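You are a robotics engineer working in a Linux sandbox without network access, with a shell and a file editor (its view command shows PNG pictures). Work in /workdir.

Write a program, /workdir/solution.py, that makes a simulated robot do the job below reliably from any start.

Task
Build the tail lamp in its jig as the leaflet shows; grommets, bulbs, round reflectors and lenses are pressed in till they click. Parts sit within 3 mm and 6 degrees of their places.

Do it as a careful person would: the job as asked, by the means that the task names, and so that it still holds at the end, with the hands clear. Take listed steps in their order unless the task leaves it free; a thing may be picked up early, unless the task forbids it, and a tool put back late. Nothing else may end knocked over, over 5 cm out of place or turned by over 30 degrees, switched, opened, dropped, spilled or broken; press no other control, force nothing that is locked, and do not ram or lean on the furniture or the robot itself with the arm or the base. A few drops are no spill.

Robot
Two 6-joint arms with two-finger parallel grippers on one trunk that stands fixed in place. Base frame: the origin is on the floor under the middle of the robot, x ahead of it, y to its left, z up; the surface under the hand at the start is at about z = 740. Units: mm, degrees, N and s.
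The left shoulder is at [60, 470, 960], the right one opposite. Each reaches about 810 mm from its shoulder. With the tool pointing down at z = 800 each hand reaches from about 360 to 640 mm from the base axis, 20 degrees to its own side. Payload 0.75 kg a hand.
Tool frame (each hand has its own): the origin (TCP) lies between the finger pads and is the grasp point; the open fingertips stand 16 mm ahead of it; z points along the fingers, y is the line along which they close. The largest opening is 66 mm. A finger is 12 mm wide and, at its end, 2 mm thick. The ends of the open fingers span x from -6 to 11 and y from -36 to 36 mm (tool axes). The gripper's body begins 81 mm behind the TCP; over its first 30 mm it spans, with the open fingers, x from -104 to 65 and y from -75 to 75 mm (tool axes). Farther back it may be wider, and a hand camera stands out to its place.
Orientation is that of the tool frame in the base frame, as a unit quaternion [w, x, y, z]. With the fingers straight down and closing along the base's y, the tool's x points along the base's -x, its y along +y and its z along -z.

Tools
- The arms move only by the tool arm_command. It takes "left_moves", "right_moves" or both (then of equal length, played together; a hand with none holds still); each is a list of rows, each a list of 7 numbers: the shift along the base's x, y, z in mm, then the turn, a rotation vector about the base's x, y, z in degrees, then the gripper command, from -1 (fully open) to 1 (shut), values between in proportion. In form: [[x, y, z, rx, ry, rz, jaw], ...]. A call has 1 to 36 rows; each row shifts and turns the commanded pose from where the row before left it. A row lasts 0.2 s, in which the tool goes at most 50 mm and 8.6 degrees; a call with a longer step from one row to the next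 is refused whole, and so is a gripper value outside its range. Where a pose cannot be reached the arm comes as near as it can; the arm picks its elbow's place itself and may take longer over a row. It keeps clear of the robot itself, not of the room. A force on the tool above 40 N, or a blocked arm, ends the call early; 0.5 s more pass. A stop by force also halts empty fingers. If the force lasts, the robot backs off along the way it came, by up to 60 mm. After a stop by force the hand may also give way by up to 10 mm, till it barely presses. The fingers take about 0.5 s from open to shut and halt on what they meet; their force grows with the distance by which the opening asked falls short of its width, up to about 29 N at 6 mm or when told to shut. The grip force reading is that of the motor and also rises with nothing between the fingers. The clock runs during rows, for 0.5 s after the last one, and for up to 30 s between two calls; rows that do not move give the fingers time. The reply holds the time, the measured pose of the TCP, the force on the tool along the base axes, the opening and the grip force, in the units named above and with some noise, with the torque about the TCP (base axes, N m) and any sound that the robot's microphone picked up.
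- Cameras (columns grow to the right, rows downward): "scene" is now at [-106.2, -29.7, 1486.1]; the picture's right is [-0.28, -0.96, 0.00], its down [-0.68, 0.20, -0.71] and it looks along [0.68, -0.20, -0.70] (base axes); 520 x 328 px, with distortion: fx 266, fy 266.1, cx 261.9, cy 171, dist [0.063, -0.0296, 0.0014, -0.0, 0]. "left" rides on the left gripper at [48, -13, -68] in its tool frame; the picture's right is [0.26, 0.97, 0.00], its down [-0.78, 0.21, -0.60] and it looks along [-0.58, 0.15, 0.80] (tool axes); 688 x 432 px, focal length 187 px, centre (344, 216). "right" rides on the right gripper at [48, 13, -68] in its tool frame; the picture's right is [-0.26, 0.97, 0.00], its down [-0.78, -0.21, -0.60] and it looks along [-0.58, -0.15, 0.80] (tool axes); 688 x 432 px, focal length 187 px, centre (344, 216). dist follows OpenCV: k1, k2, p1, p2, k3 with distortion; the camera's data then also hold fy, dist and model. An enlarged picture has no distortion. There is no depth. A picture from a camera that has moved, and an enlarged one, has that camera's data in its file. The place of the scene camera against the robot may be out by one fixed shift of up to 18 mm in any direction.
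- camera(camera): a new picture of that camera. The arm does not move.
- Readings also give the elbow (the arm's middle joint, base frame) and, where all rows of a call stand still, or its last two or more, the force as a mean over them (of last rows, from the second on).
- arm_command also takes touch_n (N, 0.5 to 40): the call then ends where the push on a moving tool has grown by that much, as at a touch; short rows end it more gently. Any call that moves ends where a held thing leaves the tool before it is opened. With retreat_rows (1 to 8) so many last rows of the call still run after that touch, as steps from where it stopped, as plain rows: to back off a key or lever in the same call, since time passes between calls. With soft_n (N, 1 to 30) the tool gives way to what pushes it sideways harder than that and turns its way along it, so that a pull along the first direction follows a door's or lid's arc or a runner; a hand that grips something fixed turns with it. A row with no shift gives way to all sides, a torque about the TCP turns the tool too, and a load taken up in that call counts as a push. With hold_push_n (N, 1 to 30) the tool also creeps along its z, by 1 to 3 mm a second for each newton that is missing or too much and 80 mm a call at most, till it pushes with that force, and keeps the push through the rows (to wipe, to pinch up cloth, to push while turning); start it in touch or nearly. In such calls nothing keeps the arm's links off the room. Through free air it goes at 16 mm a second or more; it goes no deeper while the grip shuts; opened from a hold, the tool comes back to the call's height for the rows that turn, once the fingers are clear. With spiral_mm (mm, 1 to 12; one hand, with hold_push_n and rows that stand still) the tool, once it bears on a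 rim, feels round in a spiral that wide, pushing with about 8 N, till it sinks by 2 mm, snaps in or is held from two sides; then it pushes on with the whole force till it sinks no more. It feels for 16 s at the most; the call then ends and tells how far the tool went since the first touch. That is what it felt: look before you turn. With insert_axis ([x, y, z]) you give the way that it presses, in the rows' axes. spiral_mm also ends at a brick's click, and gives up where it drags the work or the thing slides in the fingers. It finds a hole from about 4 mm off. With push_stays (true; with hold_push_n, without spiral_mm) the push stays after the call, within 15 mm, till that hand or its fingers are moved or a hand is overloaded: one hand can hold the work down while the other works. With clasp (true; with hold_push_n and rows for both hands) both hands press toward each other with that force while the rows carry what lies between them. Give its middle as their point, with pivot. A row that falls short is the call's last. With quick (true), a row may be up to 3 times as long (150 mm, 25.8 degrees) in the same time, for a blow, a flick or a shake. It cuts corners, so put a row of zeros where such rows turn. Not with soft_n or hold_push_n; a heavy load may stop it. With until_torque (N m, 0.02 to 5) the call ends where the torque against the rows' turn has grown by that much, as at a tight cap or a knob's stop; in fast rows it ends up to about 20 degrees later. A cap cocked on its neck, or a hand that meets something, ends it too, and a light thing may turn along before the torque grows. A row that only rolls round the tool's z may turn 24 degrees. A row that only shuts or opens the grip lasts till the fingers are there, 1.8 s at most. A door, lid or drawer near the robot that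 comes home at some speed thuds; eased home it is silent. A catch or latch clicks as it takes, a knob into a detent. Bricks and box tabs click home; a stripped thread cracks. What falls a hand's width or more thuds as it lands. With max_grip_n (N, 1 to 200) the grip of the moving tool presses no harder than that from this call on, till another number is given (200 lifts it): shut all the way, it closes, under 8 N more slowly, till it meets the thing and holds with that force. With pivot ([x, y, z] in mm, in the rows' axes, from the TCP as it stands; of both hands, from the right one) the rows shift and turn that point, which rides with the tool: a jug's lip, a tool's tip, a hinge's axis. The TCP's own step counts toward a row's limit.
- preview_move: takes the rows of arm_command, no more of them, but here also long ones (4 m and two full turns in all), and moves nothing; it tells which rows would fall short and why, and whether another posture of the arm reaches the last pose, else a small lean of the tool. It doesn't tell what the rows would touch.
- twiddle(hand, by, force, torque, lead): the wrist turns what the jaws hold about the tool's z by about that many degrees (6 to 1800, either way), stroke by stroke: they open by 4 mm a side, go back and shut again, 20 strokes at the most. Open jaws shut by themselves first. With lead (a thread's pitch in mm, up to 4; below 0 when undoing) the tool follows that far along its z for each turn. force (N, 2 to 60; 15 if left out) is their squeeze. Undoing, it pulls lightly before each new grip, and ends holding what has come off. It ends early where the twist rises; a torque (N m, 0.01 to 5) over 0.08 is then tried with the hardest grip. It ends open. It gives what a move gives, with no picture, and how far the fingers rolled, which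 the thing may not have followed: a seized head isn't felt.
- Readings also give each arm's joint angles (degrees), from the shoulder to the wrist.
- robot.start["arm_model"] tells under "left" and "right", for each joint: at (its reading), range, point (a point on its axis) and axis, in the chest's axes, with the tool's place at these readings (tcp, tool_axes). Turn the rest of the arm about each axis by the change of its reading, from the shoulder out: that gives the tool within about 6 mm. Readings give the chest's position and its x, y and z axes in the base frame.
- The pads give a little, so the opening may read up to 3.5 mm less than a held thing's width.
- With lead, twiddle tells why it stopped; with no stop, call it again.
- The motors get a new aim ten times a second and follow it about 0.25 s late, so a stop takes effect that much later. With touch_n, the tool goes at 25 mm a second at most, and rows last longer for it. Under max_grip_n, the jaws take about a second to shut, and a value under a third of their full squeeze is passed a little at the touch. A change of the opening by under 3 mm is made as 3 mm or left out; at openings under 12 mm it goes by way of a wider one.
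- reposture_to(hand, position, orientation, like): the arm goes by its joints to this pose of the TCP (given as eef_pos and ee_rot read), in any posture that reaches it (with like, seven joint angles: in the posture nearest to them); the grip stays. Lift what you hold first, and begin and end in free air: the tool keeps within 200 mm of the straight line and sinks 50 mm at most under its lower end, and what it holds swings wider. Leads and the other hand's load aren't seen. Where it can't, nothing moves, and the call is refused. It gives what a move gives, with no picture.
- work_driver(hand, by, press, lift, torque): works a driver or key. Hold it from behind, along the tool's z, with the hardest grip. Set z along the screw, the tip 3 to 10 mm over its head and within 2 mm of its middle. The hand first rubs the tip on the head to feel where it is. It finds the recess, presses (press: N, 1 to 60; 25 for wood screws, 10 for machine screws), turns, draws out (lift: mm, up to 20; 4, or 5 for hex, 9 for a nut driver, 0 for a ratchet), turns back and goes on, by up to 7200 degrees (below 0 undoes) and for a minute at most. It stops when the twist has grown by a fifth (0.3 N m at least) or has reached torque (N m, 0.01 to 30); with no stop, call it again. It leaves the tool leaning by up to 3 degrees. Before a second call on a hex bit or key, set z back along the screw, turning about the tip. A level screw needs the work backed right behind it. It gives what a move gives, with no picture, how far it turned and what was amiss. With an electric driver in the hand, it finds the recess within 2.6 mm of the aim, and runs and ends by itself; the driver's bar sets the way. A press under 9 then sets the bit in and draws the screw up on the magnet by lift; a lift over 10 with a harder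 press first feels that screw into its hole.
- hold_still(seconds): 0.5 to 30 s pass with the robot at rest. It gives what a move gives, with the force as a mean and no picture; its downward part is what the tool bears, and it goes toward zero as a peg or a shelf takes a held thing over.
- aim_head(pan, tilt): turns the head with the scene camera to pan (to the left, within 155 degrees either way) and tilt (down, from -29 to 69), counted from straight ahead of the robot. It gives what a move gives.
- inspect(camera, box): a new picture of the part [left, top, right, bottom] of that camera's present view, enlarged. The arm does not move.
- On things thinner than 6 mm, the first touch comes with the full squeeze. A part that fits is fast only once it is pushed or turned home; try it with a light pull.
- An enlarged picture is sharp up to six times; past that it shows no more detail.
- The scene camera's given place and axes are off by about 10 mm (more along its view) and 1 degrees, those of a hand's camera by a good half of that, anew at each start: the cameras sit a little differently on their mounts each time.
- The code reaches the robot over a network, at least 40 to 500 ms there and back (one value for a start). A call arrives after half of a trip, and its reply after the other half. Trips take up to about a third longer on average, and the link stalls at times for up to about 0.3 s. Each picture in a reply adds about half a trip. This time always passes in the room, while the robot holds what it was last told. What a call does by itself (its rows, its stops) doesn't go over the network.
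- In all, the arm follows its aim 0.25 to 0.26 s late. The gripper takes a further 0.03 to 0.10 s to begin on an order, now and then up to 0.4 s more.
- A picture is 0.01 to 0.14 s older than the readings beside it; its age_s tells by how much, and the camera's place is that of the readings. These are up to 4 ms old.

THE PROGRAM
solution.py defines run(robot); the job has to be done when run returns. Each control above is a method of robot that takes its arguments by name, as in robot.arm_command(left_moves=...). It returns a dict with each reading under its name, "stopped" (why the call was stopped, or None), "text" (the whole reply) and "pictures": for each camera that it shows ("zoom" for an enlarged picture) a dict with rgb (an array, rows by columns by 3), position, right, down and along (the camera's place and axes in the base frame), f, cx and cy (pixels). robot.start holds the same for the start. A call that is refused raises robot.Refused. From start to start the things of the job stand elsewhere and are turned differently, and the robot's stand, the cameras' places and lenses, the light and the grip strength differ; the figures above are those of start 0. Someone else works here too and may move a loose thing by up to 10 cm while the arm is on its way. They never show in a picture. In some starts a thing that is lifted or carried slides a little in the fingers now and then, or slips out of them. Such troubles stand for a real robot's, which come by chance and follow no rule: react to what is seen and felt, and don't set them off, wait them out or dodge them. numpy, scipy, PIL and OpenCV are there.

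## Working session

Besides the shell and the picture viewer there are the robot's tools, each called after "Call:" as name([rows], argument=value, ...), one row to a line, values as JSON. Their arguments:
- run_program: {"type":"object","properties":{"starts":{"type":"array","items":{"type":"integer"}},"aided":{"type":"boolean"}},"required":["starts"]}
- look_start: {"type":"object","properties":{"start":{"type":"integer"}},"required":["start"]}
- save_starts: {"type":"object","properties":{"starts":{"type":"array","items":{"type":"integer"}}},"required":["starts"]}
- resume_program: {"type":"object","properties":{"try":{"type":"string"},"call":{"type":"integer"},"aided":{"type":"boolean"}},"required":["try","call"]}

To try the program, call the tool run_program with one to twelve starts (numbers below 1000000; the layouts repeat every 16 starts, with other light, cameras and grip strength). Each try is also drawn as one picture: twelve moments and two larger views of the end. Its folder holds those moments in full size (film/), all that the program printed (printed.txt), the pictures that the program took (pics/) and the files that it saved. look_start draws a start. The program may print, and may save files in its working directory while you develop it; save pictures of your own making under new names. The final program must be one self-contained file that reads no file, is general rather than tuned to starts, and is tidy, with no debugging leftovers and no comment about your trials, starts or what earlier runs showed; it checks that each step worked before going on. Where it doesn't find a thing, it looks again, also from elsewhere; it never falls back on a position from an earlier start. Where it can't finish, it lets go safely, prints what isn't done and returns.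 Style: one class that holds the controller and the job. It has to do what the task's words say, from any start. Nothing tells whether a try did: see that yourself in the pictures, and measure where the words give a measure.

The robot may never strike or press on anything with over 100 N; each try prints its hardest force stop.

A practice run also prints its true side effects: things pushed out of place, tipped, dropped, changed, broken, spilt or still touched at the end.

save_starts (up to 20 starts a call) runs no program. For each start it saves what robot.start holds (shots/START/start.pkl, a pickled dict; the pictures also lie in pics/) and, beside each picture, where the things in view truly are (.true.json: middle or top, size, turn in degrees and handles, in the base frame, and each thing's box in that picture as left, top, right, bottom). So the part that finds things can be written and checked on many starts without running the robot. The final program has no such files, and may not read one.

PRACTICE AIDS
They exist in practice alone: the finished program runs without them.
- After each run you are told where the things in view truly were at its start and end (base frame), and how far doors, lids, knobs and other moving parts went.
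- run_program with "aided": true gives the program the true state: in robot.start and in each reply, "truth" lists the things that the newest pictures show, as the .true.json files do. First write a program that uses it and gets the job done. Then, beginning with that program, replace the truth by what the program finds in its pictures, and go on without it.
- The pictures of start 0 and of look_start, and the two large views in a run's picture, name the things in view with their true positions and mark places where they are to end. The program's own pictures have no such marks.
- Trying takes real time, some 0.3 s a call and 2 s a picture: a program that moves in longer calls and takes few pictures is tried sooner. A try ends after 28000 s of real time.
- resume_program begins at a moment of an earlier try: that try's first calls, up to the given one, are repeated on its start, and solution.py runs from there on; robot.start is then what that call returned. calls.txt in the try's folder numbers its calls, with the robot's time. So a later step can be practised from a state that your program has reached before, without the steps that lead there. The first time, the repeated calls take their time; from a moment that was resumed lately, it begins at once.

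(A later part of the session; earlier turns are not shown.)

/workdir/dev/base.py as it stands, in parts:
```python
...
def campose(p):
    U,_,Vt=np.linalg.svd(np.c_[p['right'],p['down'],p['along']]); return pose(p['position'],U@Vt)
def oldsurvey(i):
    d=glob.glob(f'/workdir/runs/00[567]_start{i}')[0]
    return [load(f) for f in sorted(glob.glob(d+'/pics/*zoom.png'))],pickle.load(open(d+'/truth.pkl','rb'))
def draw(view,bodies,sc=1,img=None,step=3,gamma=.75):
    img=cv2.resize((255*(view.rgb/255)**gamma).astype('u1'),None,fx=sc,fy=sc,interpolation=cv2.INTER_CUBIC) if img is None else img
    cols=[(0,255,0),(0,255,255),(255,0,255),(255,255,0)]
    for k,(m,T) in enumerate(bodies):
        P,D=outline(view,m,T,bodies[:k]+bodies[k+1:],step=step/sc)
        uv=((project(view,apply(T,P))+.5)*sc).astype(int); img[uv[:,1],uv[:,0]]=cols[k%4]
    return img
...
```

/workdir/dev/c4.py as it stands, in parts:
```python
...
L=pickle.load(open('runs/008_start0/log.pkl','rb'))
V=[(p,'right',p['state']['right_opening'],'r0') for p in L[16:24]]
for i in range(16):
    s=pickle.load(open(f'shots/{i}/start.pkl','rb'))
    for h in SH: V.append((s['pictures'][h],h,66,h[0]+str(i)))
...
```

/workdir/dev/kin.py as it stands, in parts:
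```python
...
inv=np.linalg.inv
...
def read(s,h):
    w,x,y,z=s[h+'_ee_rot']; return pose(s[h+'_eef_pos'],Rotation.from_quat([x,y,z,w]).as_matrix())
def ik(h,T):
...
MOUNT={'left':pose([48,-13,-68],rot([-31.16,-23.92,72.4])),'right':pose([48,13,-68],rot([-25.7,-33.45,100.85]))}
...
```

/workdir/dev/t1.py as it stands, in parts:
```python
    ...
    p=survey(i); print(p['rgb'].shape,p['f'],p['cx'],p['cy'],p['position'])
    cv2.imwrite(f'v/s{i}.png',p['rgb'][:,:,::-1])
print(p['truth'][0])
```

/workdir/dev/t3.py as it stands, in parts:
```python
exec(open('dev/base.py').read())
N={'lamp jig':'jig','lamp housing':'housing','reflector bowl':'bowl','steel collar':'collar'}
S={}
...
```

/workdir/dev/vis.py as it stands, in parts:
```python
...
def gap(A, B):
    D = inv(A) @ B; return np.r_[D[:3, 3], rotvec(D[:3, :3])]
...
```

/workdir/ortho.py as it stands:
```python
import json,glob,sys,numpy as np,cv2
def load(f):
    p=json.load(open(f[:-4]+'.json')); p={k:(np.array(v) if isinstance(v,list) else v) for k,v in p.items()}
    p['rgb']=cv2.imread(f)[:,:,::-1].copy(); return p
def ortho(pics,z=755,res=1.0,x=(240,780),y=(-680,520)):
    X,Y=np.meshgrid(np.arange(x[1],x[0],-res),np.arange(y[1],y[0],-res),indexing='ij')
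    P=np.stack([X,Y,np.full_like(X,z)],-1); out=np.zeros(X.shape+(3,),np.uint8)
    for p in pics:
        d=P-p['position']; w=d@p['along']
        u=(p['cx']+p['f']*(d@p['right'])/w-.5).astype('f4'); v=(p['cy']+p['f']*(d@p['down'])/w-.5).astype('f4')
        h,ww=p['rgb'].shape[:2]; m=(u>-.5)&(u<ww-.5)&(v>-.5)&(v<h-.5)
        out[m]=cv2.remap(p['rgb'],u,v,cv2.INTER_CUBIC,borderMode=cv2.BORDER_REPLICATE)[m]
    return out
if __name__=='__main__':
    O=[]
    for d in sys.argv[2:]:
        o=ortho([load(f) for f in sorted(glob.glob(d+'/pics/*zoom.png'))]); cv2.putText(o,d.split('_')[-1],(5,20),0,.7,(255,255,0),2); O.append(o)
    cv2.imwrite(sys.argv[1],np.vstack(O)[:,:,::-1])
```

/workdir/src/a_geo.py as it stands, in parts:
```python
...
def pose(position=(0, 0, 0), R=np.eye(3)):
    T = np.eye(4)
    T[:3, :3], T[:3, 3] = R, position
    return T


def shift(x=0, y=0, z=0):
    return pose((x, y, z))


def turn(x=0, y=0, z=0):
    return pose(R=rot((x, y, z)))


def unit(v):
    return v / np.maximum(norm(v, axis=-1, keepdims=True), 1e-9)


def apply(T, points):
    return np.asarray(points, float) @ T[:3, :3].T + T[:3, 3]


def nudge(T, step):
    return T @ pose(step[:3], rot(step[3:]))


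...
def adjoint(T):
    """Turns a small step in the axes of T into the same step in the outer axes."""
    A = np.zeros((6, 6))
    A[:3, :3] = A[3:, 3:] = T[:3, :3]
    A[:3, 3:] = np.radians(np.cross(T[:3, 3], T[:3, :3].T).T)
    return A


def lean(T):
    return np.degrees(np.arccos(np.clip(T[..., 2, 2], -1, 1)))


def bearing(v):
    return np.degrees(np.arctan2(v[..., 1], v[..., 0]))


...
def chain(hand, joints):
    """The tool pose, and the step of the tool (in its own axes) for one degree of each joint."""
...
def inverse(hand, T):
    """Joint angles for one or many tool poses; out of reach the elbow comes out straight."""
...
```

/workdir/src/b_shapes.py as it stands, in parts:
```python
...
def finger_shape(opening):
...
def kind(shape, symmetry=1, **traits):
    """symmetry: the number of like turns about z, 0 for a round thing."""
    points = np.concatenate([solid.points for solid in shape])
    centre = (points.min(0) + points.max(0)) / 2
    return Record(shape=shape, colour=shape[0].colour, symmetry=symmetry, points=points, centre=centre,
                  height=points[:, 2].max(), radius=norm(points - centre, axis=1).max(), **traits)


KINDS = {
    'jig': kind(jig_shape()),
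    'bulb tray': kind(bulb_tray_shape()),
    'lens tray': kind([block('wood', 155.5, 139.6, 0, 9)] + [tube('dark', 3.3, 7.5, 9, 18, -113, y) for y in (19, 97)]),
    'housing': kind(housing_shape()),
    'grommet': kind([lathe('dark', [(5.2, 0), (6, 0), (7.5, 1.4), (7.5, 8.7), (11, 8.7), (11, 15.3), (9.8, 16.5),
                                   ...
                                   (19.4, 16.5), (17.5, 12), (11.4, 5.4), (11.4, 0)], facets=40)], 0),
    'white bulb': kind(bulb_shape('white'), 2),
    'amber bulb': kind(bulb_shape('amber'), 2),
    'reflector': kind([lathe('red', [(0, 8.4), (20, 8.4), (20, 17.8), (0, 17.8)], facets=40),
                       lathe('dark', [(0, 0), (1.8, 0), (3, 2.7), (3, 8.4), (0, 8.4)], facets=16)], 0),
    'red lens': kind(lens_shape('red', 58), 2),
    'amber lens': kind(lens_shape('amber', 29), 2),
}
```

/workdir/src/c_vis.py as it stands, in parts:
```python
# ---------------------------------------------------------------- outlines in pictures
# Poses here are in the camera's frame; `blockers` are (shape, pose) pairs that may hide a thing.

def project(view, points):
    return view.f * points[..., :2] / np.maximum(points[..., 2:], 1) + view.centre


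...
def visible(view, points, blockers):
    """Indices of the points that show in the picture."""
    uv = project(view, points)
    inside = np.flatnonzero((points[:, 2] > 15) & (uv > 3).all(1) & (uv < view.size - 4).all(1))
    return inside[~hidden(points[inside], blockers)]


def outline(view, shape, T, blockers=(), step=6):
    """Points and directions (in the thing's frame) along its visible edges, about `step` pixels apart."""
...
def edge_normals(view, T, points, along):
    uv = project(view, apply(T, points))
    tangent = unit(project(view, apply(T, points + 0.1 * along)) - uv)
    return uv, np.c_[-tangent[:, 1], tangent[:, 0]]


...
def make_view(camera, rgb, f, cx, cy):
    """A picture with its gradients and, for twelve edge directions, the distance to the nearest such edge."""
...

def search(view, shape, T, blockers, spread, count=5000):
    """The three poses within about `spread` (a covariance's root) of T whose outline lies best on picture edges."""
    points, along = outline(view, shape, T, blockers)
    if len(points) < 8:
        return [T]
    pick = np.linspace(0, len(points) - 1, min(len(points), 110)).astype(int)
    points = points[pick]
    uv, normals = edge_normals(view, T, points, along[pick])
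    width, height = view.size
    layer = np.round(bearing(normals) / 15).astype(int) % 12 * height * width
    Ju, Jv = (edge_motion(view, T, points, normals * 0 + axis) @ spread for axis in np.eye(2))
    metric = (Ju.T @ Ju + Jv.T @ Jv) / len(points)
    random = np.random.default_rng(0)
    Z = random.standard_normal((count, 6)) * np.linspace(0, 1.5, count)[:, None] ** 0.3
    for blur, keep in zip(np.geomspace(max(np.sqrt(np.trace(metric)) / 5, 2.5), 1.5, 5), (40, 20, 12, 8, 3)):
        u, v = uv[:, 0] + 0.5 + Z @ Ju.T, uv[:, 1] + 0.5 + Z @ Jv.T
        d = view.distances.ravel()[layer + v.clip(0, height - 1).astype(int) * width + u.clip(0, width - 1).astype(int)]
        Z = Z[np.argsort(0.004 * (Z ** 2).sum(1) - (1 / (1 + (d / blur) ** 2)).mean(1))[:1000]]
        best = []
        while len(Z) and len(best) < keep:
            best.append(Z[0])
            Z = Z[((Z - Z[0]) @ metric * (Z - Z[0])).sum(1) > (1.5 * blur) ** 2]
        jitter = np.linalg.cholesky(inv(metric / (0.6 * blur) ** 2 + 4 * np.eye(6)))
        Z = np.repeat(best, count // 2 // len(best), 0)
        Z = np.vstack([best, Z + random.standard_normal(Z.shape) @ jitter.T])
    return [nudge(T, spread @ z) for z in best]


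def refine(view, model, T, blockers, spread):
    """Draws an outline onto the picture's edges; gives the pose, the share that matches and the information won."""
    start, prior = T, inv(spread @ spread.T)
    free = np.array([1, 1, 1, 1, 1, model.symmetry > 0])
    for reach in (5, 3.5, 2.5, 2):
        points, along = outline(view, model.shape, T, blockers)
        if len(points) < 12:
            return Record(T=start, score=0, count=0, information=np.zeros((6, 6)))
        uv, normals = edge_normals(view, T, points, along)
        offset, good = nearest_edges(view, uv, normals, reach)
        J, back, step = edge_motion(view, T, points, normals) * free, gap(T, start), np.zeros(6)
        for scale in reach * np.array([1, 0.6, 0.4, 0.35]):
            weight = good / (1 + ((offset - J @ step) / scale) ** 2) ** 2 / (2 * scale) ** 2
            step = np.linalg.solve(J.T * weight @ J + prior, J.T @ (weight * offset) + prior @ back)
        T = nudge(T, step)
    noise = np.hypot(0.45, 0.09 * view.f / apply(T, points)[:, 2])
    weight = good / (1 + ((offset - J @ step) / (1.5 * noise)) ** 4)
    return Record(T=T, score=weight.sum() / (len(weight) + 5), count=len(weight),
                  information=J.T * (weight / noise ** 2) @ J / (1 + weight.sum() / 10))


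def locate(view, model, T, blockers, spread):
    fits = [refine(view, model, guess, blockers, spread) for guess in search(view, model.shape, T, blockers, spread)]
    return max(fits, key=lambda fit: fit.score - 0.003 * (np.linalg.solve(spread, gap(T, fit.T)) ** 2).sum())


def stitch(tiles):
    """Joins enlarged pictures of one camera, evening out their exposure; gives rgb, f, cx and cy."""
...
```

```bash
cd /workdir && python3 - <<'E'
s=open('src/c_vis.py').read()
s=s.replace("# Poses here are in the camera's frame; `blockers` are (shape, pose) pairs that may hide a thing.","# Poses here are in the camera's frame. `blockers` are (shape, pose) pairs that may hide a thing, and\n# `around` gives them for any pose of that thing.")
s=s.replace("def search(view, shape, T, blockers, spread","def search(view, shape, T, around, spread").replace("    points, along = outline(view, shape, T, blockers)\n    if len(points) < 8","    points, along = outline(view, shape, T, around(T))\n    if len(points) < 8")
s=s.replace("def refine(view, model, T, blockers, spread)","def refine(view, model, T, around, spread)").replace("outline(view, model.shape, T, blockers)","outline(view, model.shape, T, around(T))")
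s=s.replace("def locate(view, model, T, blockers, spread)","def locate(view, model, T, around, spread)").replace("refine(view, model, guess, blockers, spread) for guess in search(view, model.shape, T, blockers, spread)","refine(view, model, guess, around, spread) for guess in search(view, model.shape, T, around, spread)")
s+='''# ---------------------------------------------------------------- colours

# Lowest and highest log(red / green), log(blue / green) and log(green), each less that of the green bench.
COLOURS = {
    'bench': ((-0.15, -0.08, -1.2), (0.1, 0.08, 0.4)),
    'wood': ((0.36, -0.21, -0.2), (0.47, -0.07, 0.5)),
    'brown': ((0.62, -0.2, -0.9), (0.84, -0.04, -0.2)),
    'dark': ((0.16, -0.02, -3), (0.4, 0.26, -0.5)),
    'white': ((0.2, 0.02, 0.2), (0.35, 0.2, 2)),
    'chrome': ((0.14, -0.03, -0.5), (0.35, 0.2, 2)),
    'brass': ((0.28, -1, -0.7), (0.52, -0.27, 0.5)),
    'amber': ((0.53, -3, -0.6), (1, -0.26, 0.6)),
    'red': ((0.88, -0.2, -1.5), (3, 0.3, 0.3)),
}


def colour_maps(rgb):
    """For each colour, how well every pixel matches it (0 to 1)."""
    log = np.log(cv2.GaussianBlur(rgb.astype('f4'), (0, 0), 1) + 8)
    green = log[..., 1] - np.maximum(log[..., 0], log[..., 2] - 0.05) > 0.08
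    r, g, b = np.moveaxis(log - np.median(log[green], 0), 2, 0)
    hue = np.dstack([r - g, b - g, g])
    return {name: (1 - np.maximum(low - hue, hue - high) / (0.05, 0.05, 0.12)).min(2).clip(0, 1).astype('f4')
            for name, (low, high) in COLOURS.items()}


def sample(image, uv):
    u, v = np.moveaxis(np.round(uv).astype(int), -1, 0)
    return image[v.clip(0, image.shape[0] - 1), u.clip(0, image.shape[1] - 1)]


def skin(view, model, T, blockers):
    """Pixels spread over those visible faces of a thing that have its main colour."""
    solids = [solid for solid in model.shape if solid.colour == model.colour]
    quads = np.concatenate([solid.quads for solid in solids])
    weight = (np.concatenate([solid.areas for solid in solids]) @ inv(T)[:3, 3]).clip(0)
    random = np.random.default_rng(0)
    mix = random.dirichlet([0.5] * 4, 80)[..., None]
    points = apply(T, (quads[random.choice(len(quads), 80, p=weight / weight.sum())] * mix).sum(1))
    return project(view, points[visible(view, points, [*blockers, (model.shape, T)])])


def silhouette(view, things, grow):
    mask = np.zeros(view.size[::-1], 'u1')
    for shape, T in things:
        for solid in shape:
            cv2.fillConvexPoly(mask, cv2.convexHull(project(view, apply(T, solid.points)).round().astype('i4')), 1)
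    return cv2.dilate(mask, disc(grow))


def disc(radius):
    span = np.arange(-int(radius), int(radius) + 1)
    return (np.hypot(span, span[:, None]) <= radius + 0.3).astype('u1')


def blobs(image, radius, count):
    """Centres of the strongest patches of about that radius."""
    k = max(1, int(radius / 6))
    small = cv2.resize(image, None, fx=1 / k, fy=1 / k, interpolation=cv2.INTER_AREA)
    inner, outer = (cv2.GaussianBlur(small, (0, 0), s * radius / k) for s in (0.45, 0.9))
    response, centres = inner - 0.9 * outer, []
    for _ in range(count):
        _, peak, _, at = cv2.minMaxLoc(response)
        if peak < 0.08:
            break
        centres.append((np.array(at) + 0.5) * k - 0.5)
        cv2.circle(response, at, int(1.1 * radius / k), 0, -1)
    return centres


def slide(view, model, T, blockers, colour, reach):
    """Shifts a guess across the picture by up to `reach` pixels to where edges and colour match best."""
    points, along = outline(view, model.shape, T, blockers, 30)
    patch = skin(view, model, T, blockers)
    if len(points) < 12 or len(patch) < 8:
        return 0, T
    uv, normals = edge_normals(view, T, points, along)
    grid = np.mgrid[-1:1:15j, -1:1:15j].reshape(2, -1).T[:, None] * reach
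    u, v = np.moveaxis((uv + grid + 0.5).clip(0, view.size - 1).astype(int), -1, 0)
    d = view.distances[np.round(bearing(normals) / 15).astype(int) % 12, v, u]
    score = (1 / (1 + (d / max(2, reach / 7)) ** 2)).mean(1) + 0.5 * sample(colour, patch + grid).mean(1)
    return score.max(), shift(*grid[score.argmax(), 0] * T[2, 3] / view.f) @ T


'''
open('src/c_vis.py','w').write(s)
s=open('src/b_shapes.py').read()
s+='''
# The steps of the leaflet after the housing: each part with its place in the housing's frame.
SEATS = ([('grommet', shift(x, 48, -3.6)) for x in (-92, 0, 92)]
         + [('collar', shift(x, 48, -1.4)) for x in (-92, 0, 92)]
         + [('bowl', shift(x, 0, 14)) for x in (-92, -27, 27, 92)]
         + [('white bulb', shift(x, 0, 10)) for x in (-27, 27)]
         + [('amber bulb', shift(x, 0, 10)) for x in (-92, 92)]
         + [('reflector', shift(x, -58, 3.8)) for x in (-30, 30)]
         + [('red lens', shift(0, 0, 23))]
         + [('amber lens', shift(x, 0, 23)) for x in (-92, 92)])
NEST = shift(0, 0, 20)  # the housing in the jig's frame
FIXTURES = 'jig', 'bulb tray', 'lens tray'


def attitudes(model):
    """The ways in which a thing may lie, in two lists: the usual and the rest."""
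    if model.radius > 40:
        return [[turn(z=a) for a in range(0, 360 // model.symmetry, 10)]]
    spins = range(0, 180, 15) if model.symmetry else [0]
    tilts = (30, 60, 90) if model.symmetry else (25, 47, 68, 90, 108, 145)
    return [[turn(z=a) for a in spins],
            [turn(z=a) @ turn(x=tilt) @ turn(z=spin) for tilt in tilts for a in range(0, 360, 20) for spin in spins[::4]]
            + [turn(x=180)]]


'''
open('src/b_shapes.py','w').write(s)
E
cat > src/d_class.py <<'E'
# ---------------------------------------------------------------- the controller and the job

PARK = {'left': [200, 620, 1060], 'right': [250, -560, 1080]}
GRID = np.array([180, -820])  # the corner of the 1 mm maps of the bench
GRID_SIZE = 700, 1500
WOBBLE = np.array([0.8, 0.8, 0.8, 0.25, 0.25, 0.25])  # what the arm model leaves unexplained


class Setback(Exception):
    """A step did not work; it may be tried again after a fresh look."""


class LampBuilder:
    def __init__(self, robot):
        self.robot, self.reply = robot, robot.start
        self.frames, self.covariance = [], np.zeros((0, 0))
        self.head = self.add_frame([12, 12, 12, 1, 1, 1], aimed=False)
        self.arms = {hand: self.add_arm(hand) for hand in HANDS}
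        self.things = [self.add_frame(np.ones(6), name=name, model=KINDS[name], found=False, seat=None)
                       for name in (*FIXTURES, 'housing', *(name for name, _ in SEATS))]
        self.jig, *self.trays, self.housing = self.things[:4]
        self.clutter = np.zeros(GRID_SIZE, 'f4')
        self.bench = np.zeros(GRID_SIZE, 'u1')

    # ------------------------------------------------------------ the filter

    def add_frame(self, spread, parent=None, T=np.eye(4), **traits):
        n = len(self.covariance)
        frame = Record(T=T, parent=parent, at=slice(n, n + len(spread)), J=np.eye(6), errors=None, **traits)
        self.covariance = np.pad(self.covariance, (0, len(spread)))
        self.covariance[frame.at, frame.at] = np.diag(np.square(spread))
        self.frames.append(frame)
        return frame

    def add_arm(self, hand):
        base = self.add_frame([2, 2, 2.5, 0.1, 0.1, 0.1])
        links = self.add_frame([1, 1, 1.5, 2.5, 2.5, 3, 0.5, 0.5, 0.7, 0.7], base, hand=hand)
        links.errors = np.zeros(10)
        tool = self.add_frame(WOBBLE, links)
        camera = self.add_frame([3.5, 3.5, 4.5, 0.35, 0.35, 0.35], tool, MOUNT[hand])
        arm = Record(hand=hand, links=links, tool=tool, camera=camera, aim=self.reading(hand),
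                     jaw=self.reply[hand + '_opening'], droop=np.zeros(6), held=None, parked=False)
        links.joints = inverse(hand, arm.aim)
        self.bend(links)
        return arm

    def reading(self, hand):
        w, x, y, z = self.reply[hand + '_ee_rot']
        return pose(self.reply[hand + '_eef_pos'], Rotation.from_quat([x, y, z, w]).as_matrix())

    @staticmethod
    def error_terms(joints):
        """How an arm's ten errors, an offset for each joint and a sag for four, add to the joint readings."""
        shoulder, forearm, roll, pitch = np.radians([joints[1] + 11, joints[1] + joints[2], joints[3], joints[4]])
        hand = np.sin(forearm) * np.cos(pitch) + np.cos(forearm) * np.cos(roll) * np.sin(pitch)
        elbow = np.sin(forearm) + 0.25 * hand
        levers = [0, 1.5 * np.sin(shoulder) + elbow - 1.8, elbow - 0.9, -np.sin(forearm) * np.sin(roll) * np.sin(pitch),
                  np.sin(forearm) * np.cos(roll) * np.cos(pitch) + np.cos(forearm) * np.sin(pitch), 0]
        return np.c_[np.eye(6), np.diag(levers)[:, 1:5]]

    def bend(self, links):
        terms = self.error_terms(links.joints)
        links.T, J = chain(links.hand, links.joints + terms @ links.errors)
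        links.J = J @ terms

    def follow(self, arm, T):
        """Takes in a new reading of a tool's pose; the unexplained error fades with the distance moved."""
        joints, at = inverse(arm.hand, T), arm.tool.at
        kept = np.exp(-norm((joints - arm.links.joints) / [25, 25, 40, 60, 60, 90]) - 0.02)
        arm.links.joints = joints
        self.bend(arm.links)
        arm.tool.T = nudge(np.eye(4), kept * gap(np.eye(4), arm.tool.T))
        self.covariance[at] *= kept
        self.covariance[:, at] *= kept
        self.covariance[at, at] += np.diag(WOBBLE ** 2 * (1 - kept ** 2))

    def world(self, frame):
        return self.world(frame.parent) @ frame.T if frame else np.eye(4)

    def middle(self, thing):
        return apply(self.world(thing), thing.model.centre)

    def relative(self, viewer, frame):
        """The pose of a frame as seen from another, and how it changes with the filter's state."""
        W, H = self.world(frame), np.zeros((6, len(self.covariance)))
        for sign, link in ((1, frame), (-1, viewer)):
            while link:
                H[:, link.at] += sign * adjoint(inv(W) @ self.world(link)) @ link.J
                link = link.parent
        return inv(self.world(viewer)) @ W, H

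    def fuse(self, viewer, frame, seen, information):
        """Takes in one measurement of a frame's pose as seen from another."""
        values, vectors = np.linalg.eigh(information)
        root, done = (vectors * np.sqrt(values.clip(0))).T, np.zeros(len(self.covariance))
        for _ in range(3):
            T, H = self.relative(viewer, frame)
            H = root @ H
            gain = self.covariance @ H.T @ inv(H @ self.covariance @ H.T + np.eye(6))
            step = gain @ (H @ done - root @ gap(seen, T)) - done
            done += step
            for link in self.frames:
                if link.errors is None:
                    link.T = nudge(link.T, step[link.at])
                else:
                    link.errors += step[link.at]
                    self.bend(link)
        self.covariance -= gain @ H @ self.covariance
        self.covariance = (self.covariance + self.covariance.T) / 2

    def loosen(self, thing, spread, about=None):
        """Adds doubt to a thing's pose, in the axes of the world pose `about` (else the base's, at its middle)."""
        A = adjoint(inv(self.world(thing)) @ (pose(self.middle(thing)) if about is None else about)) * spread
        self.covariance[thing.at, thing.at] += A @ A.T

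    def assume(self, thing, T, spread, parent=None):
        """Forgets a thing's past and takes it to be about there."""
        thing.T, thing.parent, thing.found = T, parent, True
        self.covariance[thing.at] = self.covariance[:, thing.at] = 0
        self.loosen(thing, spread)

    def attach(self, thing, parent):
        """From now on the thing moves with that frame."""
        thing.T, H = self.relative(parent, thing)
        thing.parent = parent
        self.covariance[thing.at] = H @ self.covariance
        self.covariance[:, thing.at] = self.covariance @ H.T

    # ------------------------------------------------------------ seeing

    @staticmethod
    def camera_pose(picture):
        U, _, V = np.linalg.svd(np.c_[picture['right'], picture['down'], picture['along']])
        return pose(picture['position'], U @ V)

    def known(self, *but):
        return [thing for thing in self.things if thing.found and not any(thing is other for other in but)]

    def surroundings(self, view, thing, T):
        """What may hide a thing that is expected at T, as a function of where in the picture it proves to be."""
        eye, centre = inv(self.world(view.camera)), apply(T, thing.model.centre)
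        riding = [(finger_shape(self.reply[arm.hand + '_opening']), inv(arm.camera.T))
                  for arm in self.arms.values() if arm.camera is view.camera]
        standing = []
        for other in self.known(thing):
            U = eye @ self.world(other)
            at = apply(U, other.model.centre)
            if other.parent is view.camera.parent is not None:
                riding.append((other.model.shape, U))
            elif norm(np.cross(at, unit(centre))) < other.model.radius + thing.model.radius + 10:
                standing.append((other.model.shape[other.name in FIXTURES:], U))
        if view.camera is self.head:
            return lambda _: standing
        return lambda now: riding + [(shape, now @ inv(T) @ U if thing.model.radius > 60 else
                                      pose(apply(now, thing.model.centre) - centre) @ U) for shape, U in standing]

    def observe(self, view, thing, least=0.35):
        """Looks for a thing where it is expected, and takes the sighting in if the outline matches."""
        T, H = self.relative(view.camera, thing)
        spread = np.linalg.cholesky(2 * H @ self.covariance @ H.T + np.diag([0.2] * 3 + [0.05] * 3))
        fit = locate(view, thing.model, T, self.surroundings(view, thing, T), spread)
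        if fit.score >= least:
            self.fuse(view.camera, thing, fit.T, fit.information)
        return fit.score >= least

    def floor_at(self, point):
        """The height of the bench, tray, jig or housing under a point."""
        height = BENCH
        for thing in self.known():
            if thing.model.radius > 100 and thing.parent in (None, self.jig):
                W = self.world(thing)
                at = tuple(apply(inv(W), point)[:2])
                for solid in thing.model.shape:
                    if solid.radius > 50 and solid.points[:, 2].max() < 25 and cv2.pointPolygonTest(
                            cv2.convexHull(solid.points[:, :2].astype('f4')), at, False) > 0:
                        height = max(height, W[2, 3] + solid.points[:, 2].max())
        return height

    def recognise(self, view, thing, pixel, colour):
        """The best reading of a patch of colour as this thing, lying in any way."""
        model, eye = thing.model, self.world(view.camera)
        ray = eye[:3, :3] @ np.r_[(pixel - view.centre) / view.f, 1]
        ray /= ray[2]
        floor = self.floor_at(eye[:3, 3] + ray * (BENCH + 5 + model.shape[0].centre[2] - eye[2, 3]))
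        floor = BENCH if thing.name in FIXTURES else floor
        best, around = Record(merit=0, score=0, colour=0), None
        for group in attitudes(model):
            guesses = []
            for R in group:
                heart = apply(R, model.centre if model.radius > 40 else model.shape[0].centre)
                height = floor + heart[2] - apply(R, model.points)[:, 2].min()
                T = inv(eye) @ pose(eye[:3, 3] + ray * (height - eye[2, 3]) - heart) @ R
                around = around or self.surroundings(view, thing, T)
                guesses.append(slide(view, model, T, around(T), colour, 0.35 * model.radius * view.f / T[2, 3]))
            for _, T in sorted(guesses, key=lambda guess: -guess[0])[:5]:
                W = eye @ T
                W = pose(ray * (floor - apply(W, model.points)[:, 2].min())) @ W
                tilt = 6 if lean(W) > 1 else 1
                side, deep = 1 + 0.03 * model.radius, 8 if thing.name in FIXTURES else 3
                spread = adjoint(inv(W) @ pose(apply(W, model.centre))) * [side, side, deep, tilt, tilt, 5]
                fit = locate(view, model, inv(eye) @ W, around, spread)
                fit.colour = np.r_[sample(colour, skin(view, model, fit.T, around(fit.T))), 0].mean()
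                fit.merit = fit.score + 0.4 * fit.colour + 0.06 * (tilt == 1) + self.rib_bonus(view, thing, fit.T)
                W = eye @ fit.T
                fit.world, fit.tilt = pose(ray * (floor - apply(W, model.points)[:, 2].min())) @ W, tilt
                best = max(best, fit, key=lambda option: option.merit)
            if best.score > 0.75:
                break
        return best

    @staticmethod
    def rib_bonus(view, thing, T):
        """An amber lens is nearly square; its ribs run along its y."""
        if thing.name != 'amber lens':
            return 0
        top = np.mgrid[-14:14:29j, -14:14:29j, 36:37].reshape(3, -1).T
        uv = project(view, apply(T, top))
        slopes = np.stack([sample(g, uv).sum(1) for g in view.gradients], 1)
        across, along = (np.var((slopes * unit(project(view, apply(T, top + axis)) - uv)).sum(1)) for axis in np.eye(3)[:2])
        return 0.15 * (across - along) / (across + along + 1e-12)

    def find(self, view, name, colours):
        """Looks all over the head camera's view for the missing things of one kind."""
        model, eye = KINDS[name], inv(self.world(self.head))
        missing = [thing for thing in self.things if thing.name == name and not thing.found]
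        tried = []
        while missing:
            taken = [([solid for solid in thing.model.shape if solid.colour not in ('wood', 'brown')
                       or solid.colour == model.colour], eye @ self.world(thing)) for thing in self.known()]
            colour = colours[model.colour] * view.workplace * (1 - silhouette(view, taken, 1))
            radius = 0.75 * model.radius * view.f / 930
            for pixel in blobs(colour, radius, len(missing) + (2 if model.radius > 40 else 5)):
                if all(norm(pixel - fit.pixel) > 0.3 * radius for fit in tried):
                    tried.append(self.recognise(view, missing[0], pixel, colours[model.colour]))
                    tried[-1].pixel = pixel
            fits = [fit for fit in tried if fit.score > 0.33 and fit.colour > (0.2 if name == 'bowl' else 0.4) and all(
                norm(apply(fit.world, model.centre) - self.middle(other)) > 0.8 * model.radius
                for other in self.known() if other.model.colour == model.colour)]
            if not fits:
                return
            fit, thing = max(fits, key=lambda option: option.merit), missing.pop(0)
            if name in FIXTURES:
                level = shift(*fit.world[:2, 3], BENCH) @ turn(z=bearing(fit.world[:, 0]))
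                self.assume(thing, level, [30, 30, 0.2, 0.05, 0.05, 10])
            else:
                self.assume(thing, fit.world, [20, 20, 3, 2 * fit.tilt, 2 * fit.tilt, 10])
            self.fuse(self.head, thing, fit.T, fit.information)
            thing.fit = fit

    def take_stock(self, view):
        """Finds everything in the head camera's view: first where it was, then anywhere."""
        colours, eye = colour_maps(view.rgb), inv(self.world(self.head))
        green = cv2.morphologyEx((colours['bench'] > 0.5).astype('u1'), cv2.MORPH_OPEN, disc(8))
        _, labels, stats, _ = cv2.connectedComponentsWithStats(green)
        view.workplace = np.zeros(green.shape, 'u1')
        cv2.fillConvexPoly(view.workplace, cv2.convexHull(cv2.findNonZero(green * (stats[labels, 4] > 20000))), 1)
        loose = [thing for thing in self.known() if thing.parent is None]
        for thing in loose:
            thing.found = self.observe(view, thing, max(0.35, thing.fit.score - 0.15))
        for name in (*FIXTURES, 'red lens', 'amber lens', 'housing', 'reflector', 'amber bulb', 'bowl', 'white bulb',
                     'collar', 'grommet'):
            self.find(view, name, colours)
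        self.map_clutter(view, colours)

    def map_clutter(self, view, colours):
        """Maps the bench top, and how tall at most the things are that do not belong to the job."""
        eye = inv(self.world(self.head))
        explained = silhouette(view, [(thing.model.shape, eye @ self.world(thing)) for thing in self.known()], 4)
        strange = cv2.morphologyEx((colours['bench'] < 0.5) * (1 - explained), cv2.MORPH_OPEN, disc(4))
        strange = cv2.morphologyEx(strange, cv2.MORPH_CLOSE, disc(6))
        cells = np.dstack([*np.mgrid[:GRID_SIZE[0]:2, :GRID_SIZE[1]:2] + GRID[:, None, None],
                           np.full(np.array(GRID_SIZE) // 2, BENCH)])
        uv = project(view, apply(eye, cells))
        seen = ((uv > 15) & (uv < view.size - 15)).all(2)
        bench = seen & (sample(view.workplace, uv) > 0)
        solid, height = seen & (np.cumsum(bench.any(1)) > 0)[:, None], np.zeros(seen.shape, 'f4')
        for z in range(0, 250, 5):
            solid &= sample(strange, project(view, apply(eye, cells + (0, 0, z)))) > 0
            height[solid] = z
        self.bench, self.clutter = (a.repeat(2, 0).repeat(2, 1) for a in (bench.astype('u1'), height))

E
cat > dev/t4.py <<'E'
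exec(open('dev/base.py').read())
N={'lamp jig':'jig','lamp housing':'housing','reflector bowl':'bowl','steel collar':'collar','round reflector':'reflector'}
for i in map(int,sys.argv[1:]):
    tiles,tr=oldsurvey(i); b=LampBuilder(Record(start=pickle.load(open(f'shots/{i}/start.pkl','rb')))); b.head.T=campose(tiles[0]); t0=time.time()
    v=make_view(b.head,*stitch(tiles)); b.take_stock(v)
    j=tr[0]; b.fuse(None,b.jig,pose(j['centre'])@turn(z=j['yaw'])@pose(-b.jig.model.centre),np.diag([4,4,0,0,0,4.]))
    out=[]
    for t in tr:
        n=N.get(t['name'],t['name']); c=[x for x in b.known() if x.name==n]
        if n not in KINDS or not c: continue
        x=min(c,key=lambda x:norm(b.middle(x)-t['centre'])); W=b.world(x); P=apply(W,x.model.points); d=b.middle(x)-t['centre']; dt=lean(W)-t['tilt']
        s=x.model.symmetry; dy=((bearing(W[:,0])-t['yaw']+180/s)%(360/s)-180/s) if s and t['tilt']<10 else 0
        if norm(d)>6 or abs(dt)>8 or abs(dy)>8: out.append('%s%s d%s tilt %d/%d dy %d sc %.2f'%(n,t['centre'][:2],d.round(),lean(W),t['tilt'],dy,x.fit.score))
    print(i,'%.0fs'%(time.time()-t0),'missing',[x.name for x in b.things if not x.found],'low',[(x.name,round(x.fit.score,2)) for x in b.known() if x.fit.score<.45],*['\n    '+o for o in out],flush=True)
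    eye=inv(b.head.T); im=draw(v,[(x.model.shape,eye@b.world(x)) for x in b.known()],step=1.5,gamma=1)
    for x in b.known(): cv2.putText(im,'%s%d/%d'%(x.name[:1],100*x.fit.score,lean(x.T)),tuple(project(v,apply(eye,b.middle(x))).astype(int)+[12,-12]),0,.42,(0,0,255),1)
    cv2.imwrite(f'v/s{i}.png',im[:,:,::-1]); b.robot=None; b.reply={k:x for k,x in b.reply.items() if k!='pictures'}; pickle.dump(b.__dict__,open(f'v/state{i}.pkl','wb'))
E
(python3 dev/t4.py 0 1 2 3 > v/o1 2>&1 & python3 dev/t4.py 10 11 12 13 > v/o2 2>&1; wait; cat v/o1 v/o2)
```

```text
0 54s missing [] low [] 
    bowl[555.0, -466.0] d[-4. 72.  0.] tilt 0/0 dy 0 sc 0.71 
    collar[627.0, -503.0] d[-7.  1.  1.] tilt 110/107 dy 0 sc 0.53 
    white bulb[501.0, -425.0] d[ 9. -9. -4.] tilt 58/0 dy -43 sc 0.70 
    white bulb[345.0, -408.0] d[ 5. -7. -1.] tilt 49/0 dy 37 sc 0.73 
    amber bulb[447.0, -558.0] d[-3. -0. -0.] tilt 0/0 dy 35 sc 0.61
1 51s missing [] low [('grommet', np.float64(0.39))] 
    bowl[720.0, -263.0] d[ -71. -226.   -4.] tilt 0/21 dy 0 sc 0.61 
    bowl[728.0, -379.0] d[ -79. -110.   -5.] tilt 0/66 dy 0 sc 0.61 
    collar[548.0, -268.0] d[-114.   -8.   -0.] tilt 0/0 dy 0 sc 0.62 
    amber bulb[421.0, -446.0] d[11. -9. -2.] tilt 52/0 dy -88 sc 0.66 
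    white bulb[619.0, -273.0] d[18. -6. -8.] tilt 64/0 dy -10 sc 0.71 
    white bulb[497.0, -294.0] d[15. -7. -7.] tilt 57/0 dy -80 sc 0.74 
    amber bulb[633.0, -435.0] d[ 18. -10. -11.] tilt 86/0 dy -80 sc 0.48
2 61s missing [] low [] 
    bowl[628.0, -510.0] d[-106.  103.    9.] tilt 0/0 dy 0 sc 0.71 
    bowl[512.0, -535.0] d[ 10. 128.   0.] tilt 0/0 dy 0 sc 0.71 
    collar[384.0, -557.0] d[  2.  -7. -10.] tilt 1/0 dy 0 sc 0.58 
    amber bulb[360.0, -517.0] d[-4. -0. -1.] tilt 1/0 dy 36 sc 0.48 
    white bulb[451.0, -356.0] d[ 8. -7. -3.] tilt 54/0 dy -71 sc 0.76 
    white bulb[512.0, -473.0] d[ 12. -13.  -8.] tilt 60/0 dy 5 sc 0.71 
    amber bulb[504.0, -606.0] d[ 11. -17.  -8.] tilt 60/0 dy -62 sc 0.70
3 53s missing [] low [] 
    bowl[592.0, -224.0] d[  12. -143.   -9.] tilt 0/0 dy 0 sc 0.68 
    bowl[597.0, -363.0] d[ 7. -4. -9.] tilt 0/0 dy 0 sc 0.68 
    white bulb[515.0, -392.0] d[1. 3. 9.] tilt 55/90 dy 0 sc 0.71 
    white bulb[452.0, -335.0] d[13. -8. -8.] tilt 62/0 dy 5 sc 0.71 
    red lens[430.0, 374.0] d[ 4.  3. -8.] tilt 1/0 dy 0 sc 0.87
10 53s missing [] low [('lens tray', np.float64(0.41)), ('collar', np.float64(0.44))] 
    housing[564.0, 281.0] d[ 1.  2. -7.] tilt 0/0 dy 0 sc 0.62 
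    bowl[549.0, -485.0] d[  7. 132.   4.] tilt 0/66 dy 0 sc 0.64 
    amber bulb[439.0, -427.0] d[ 15. -10.  -7.] tilt 56/0 dy 35 sc 0.60 
    white bulb[612.0, -282.0] d[13. -4. -3.] tilt 57/0 dy -2 sc 0.68 
    white bulb[488.0, -318.0] d[16. -7. -8.] tilt 59/0 dy 87 sc 0.76 
    amber bulb[494.0, -502.0] d[-3. -3.  9.] tilt 54/90 dy 0 sc 0.71 
    reflector[340.0, 368.0] d[-6. -2.  0.] tilt 26/25 dy 0 sc 0.62
11 46s missing [] low [('lens tray', np.float64(0.44))] 
    bowl[463.0, -164.0] d[342.  63.   5.] tilt 141/66 dy 0 sc 0.72 
    bowl[724.0, -292.0] d[ 89. 152.  10.] tilt 144/0 dy 0 sc 0.75 
    bowl[655.0, -366.0] d[-102. -137.   -9.] tilt 0/0 dy 0 sc 0.59 
    amber bulb[523.0, -230.0] d[12. -5. -6.] tilt 53/0 dy -10 sc 0.62 
    white bulb[634.0, -283.0] d[16. -7. -6.] tilt 55/0 dy 86 sc 0.70 
    white bulb[611.0, -362.0] d[12. -8. -3.] tilt 60/0 dy -73 sc 0.68 
    amber bulb[652.0, -514.0] d[ 18. -16. -10.] tilt 83/0 dy -15 sc 0.62
12 50s missing [] low [] 
    bowl[628.0, -342.0] d[ -8. -70.  -5.] tilt 0/66 dy 0 sc 0.66 
    amber bulb[369.0, -438.0] d[ 11. -10.  -9.] tilt 73/0 dy 25 sc 0.64 
    white bulb[537.0, -366.0] d[10. -6. -3.] tilt 56/0 dy 23 sc 0.68 
    white bulb[312.0, -366.0] d[ 1. -1.  0.] tilt 2/0 dy 70 sc 0.66 
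    amber bulb[501.0, -518.0] d[ 8. -7. -8.] tilt 9/0 dy 5 sc 0.60
13 57s missing [] low [('grommet', np.float64(0.42))] 
    bowl[555.0, -222.0] d[ -2. -73.  -0.] tilt 0/0 dy 0 sc 0.68 
    collar[385.0, -480.0] d[-6.  2. -0.] tilt 0/0 dy 0 sc 0.56 
    white bulb[392.0, -353.0] d[-3. -0.  1.] tilt 9/0 dy 23 sc 0.73 
    white bulb[445.0, -347.0] d[11. -9. -7.] tilt 55/0 dy 73 sc 0.74 
    amber bulb[498.0, -448.0] d[-3. -0.  1.] tilt 10/0 dy -29 sc 0.55 
    reflector[332.0, 461.0] d[-1. -1. -1.] tilt 3/180 dy 0 sc 0.62
```

```bash
cd /workdir && python3 -c "
import cv2,numpy as np
a=cv2.imread('v/s11.png')[:430,900:1700]; b=cv2.imread('v/s0.png')[90:520,1066:]
cv2.imwrite('v/a.png',cv2.resize(np.hstack([a,b]),None,fx=1.2,fy=1.2,interpolation=cv2.INTER_CUBIC))"
```

```text
(no output)
```

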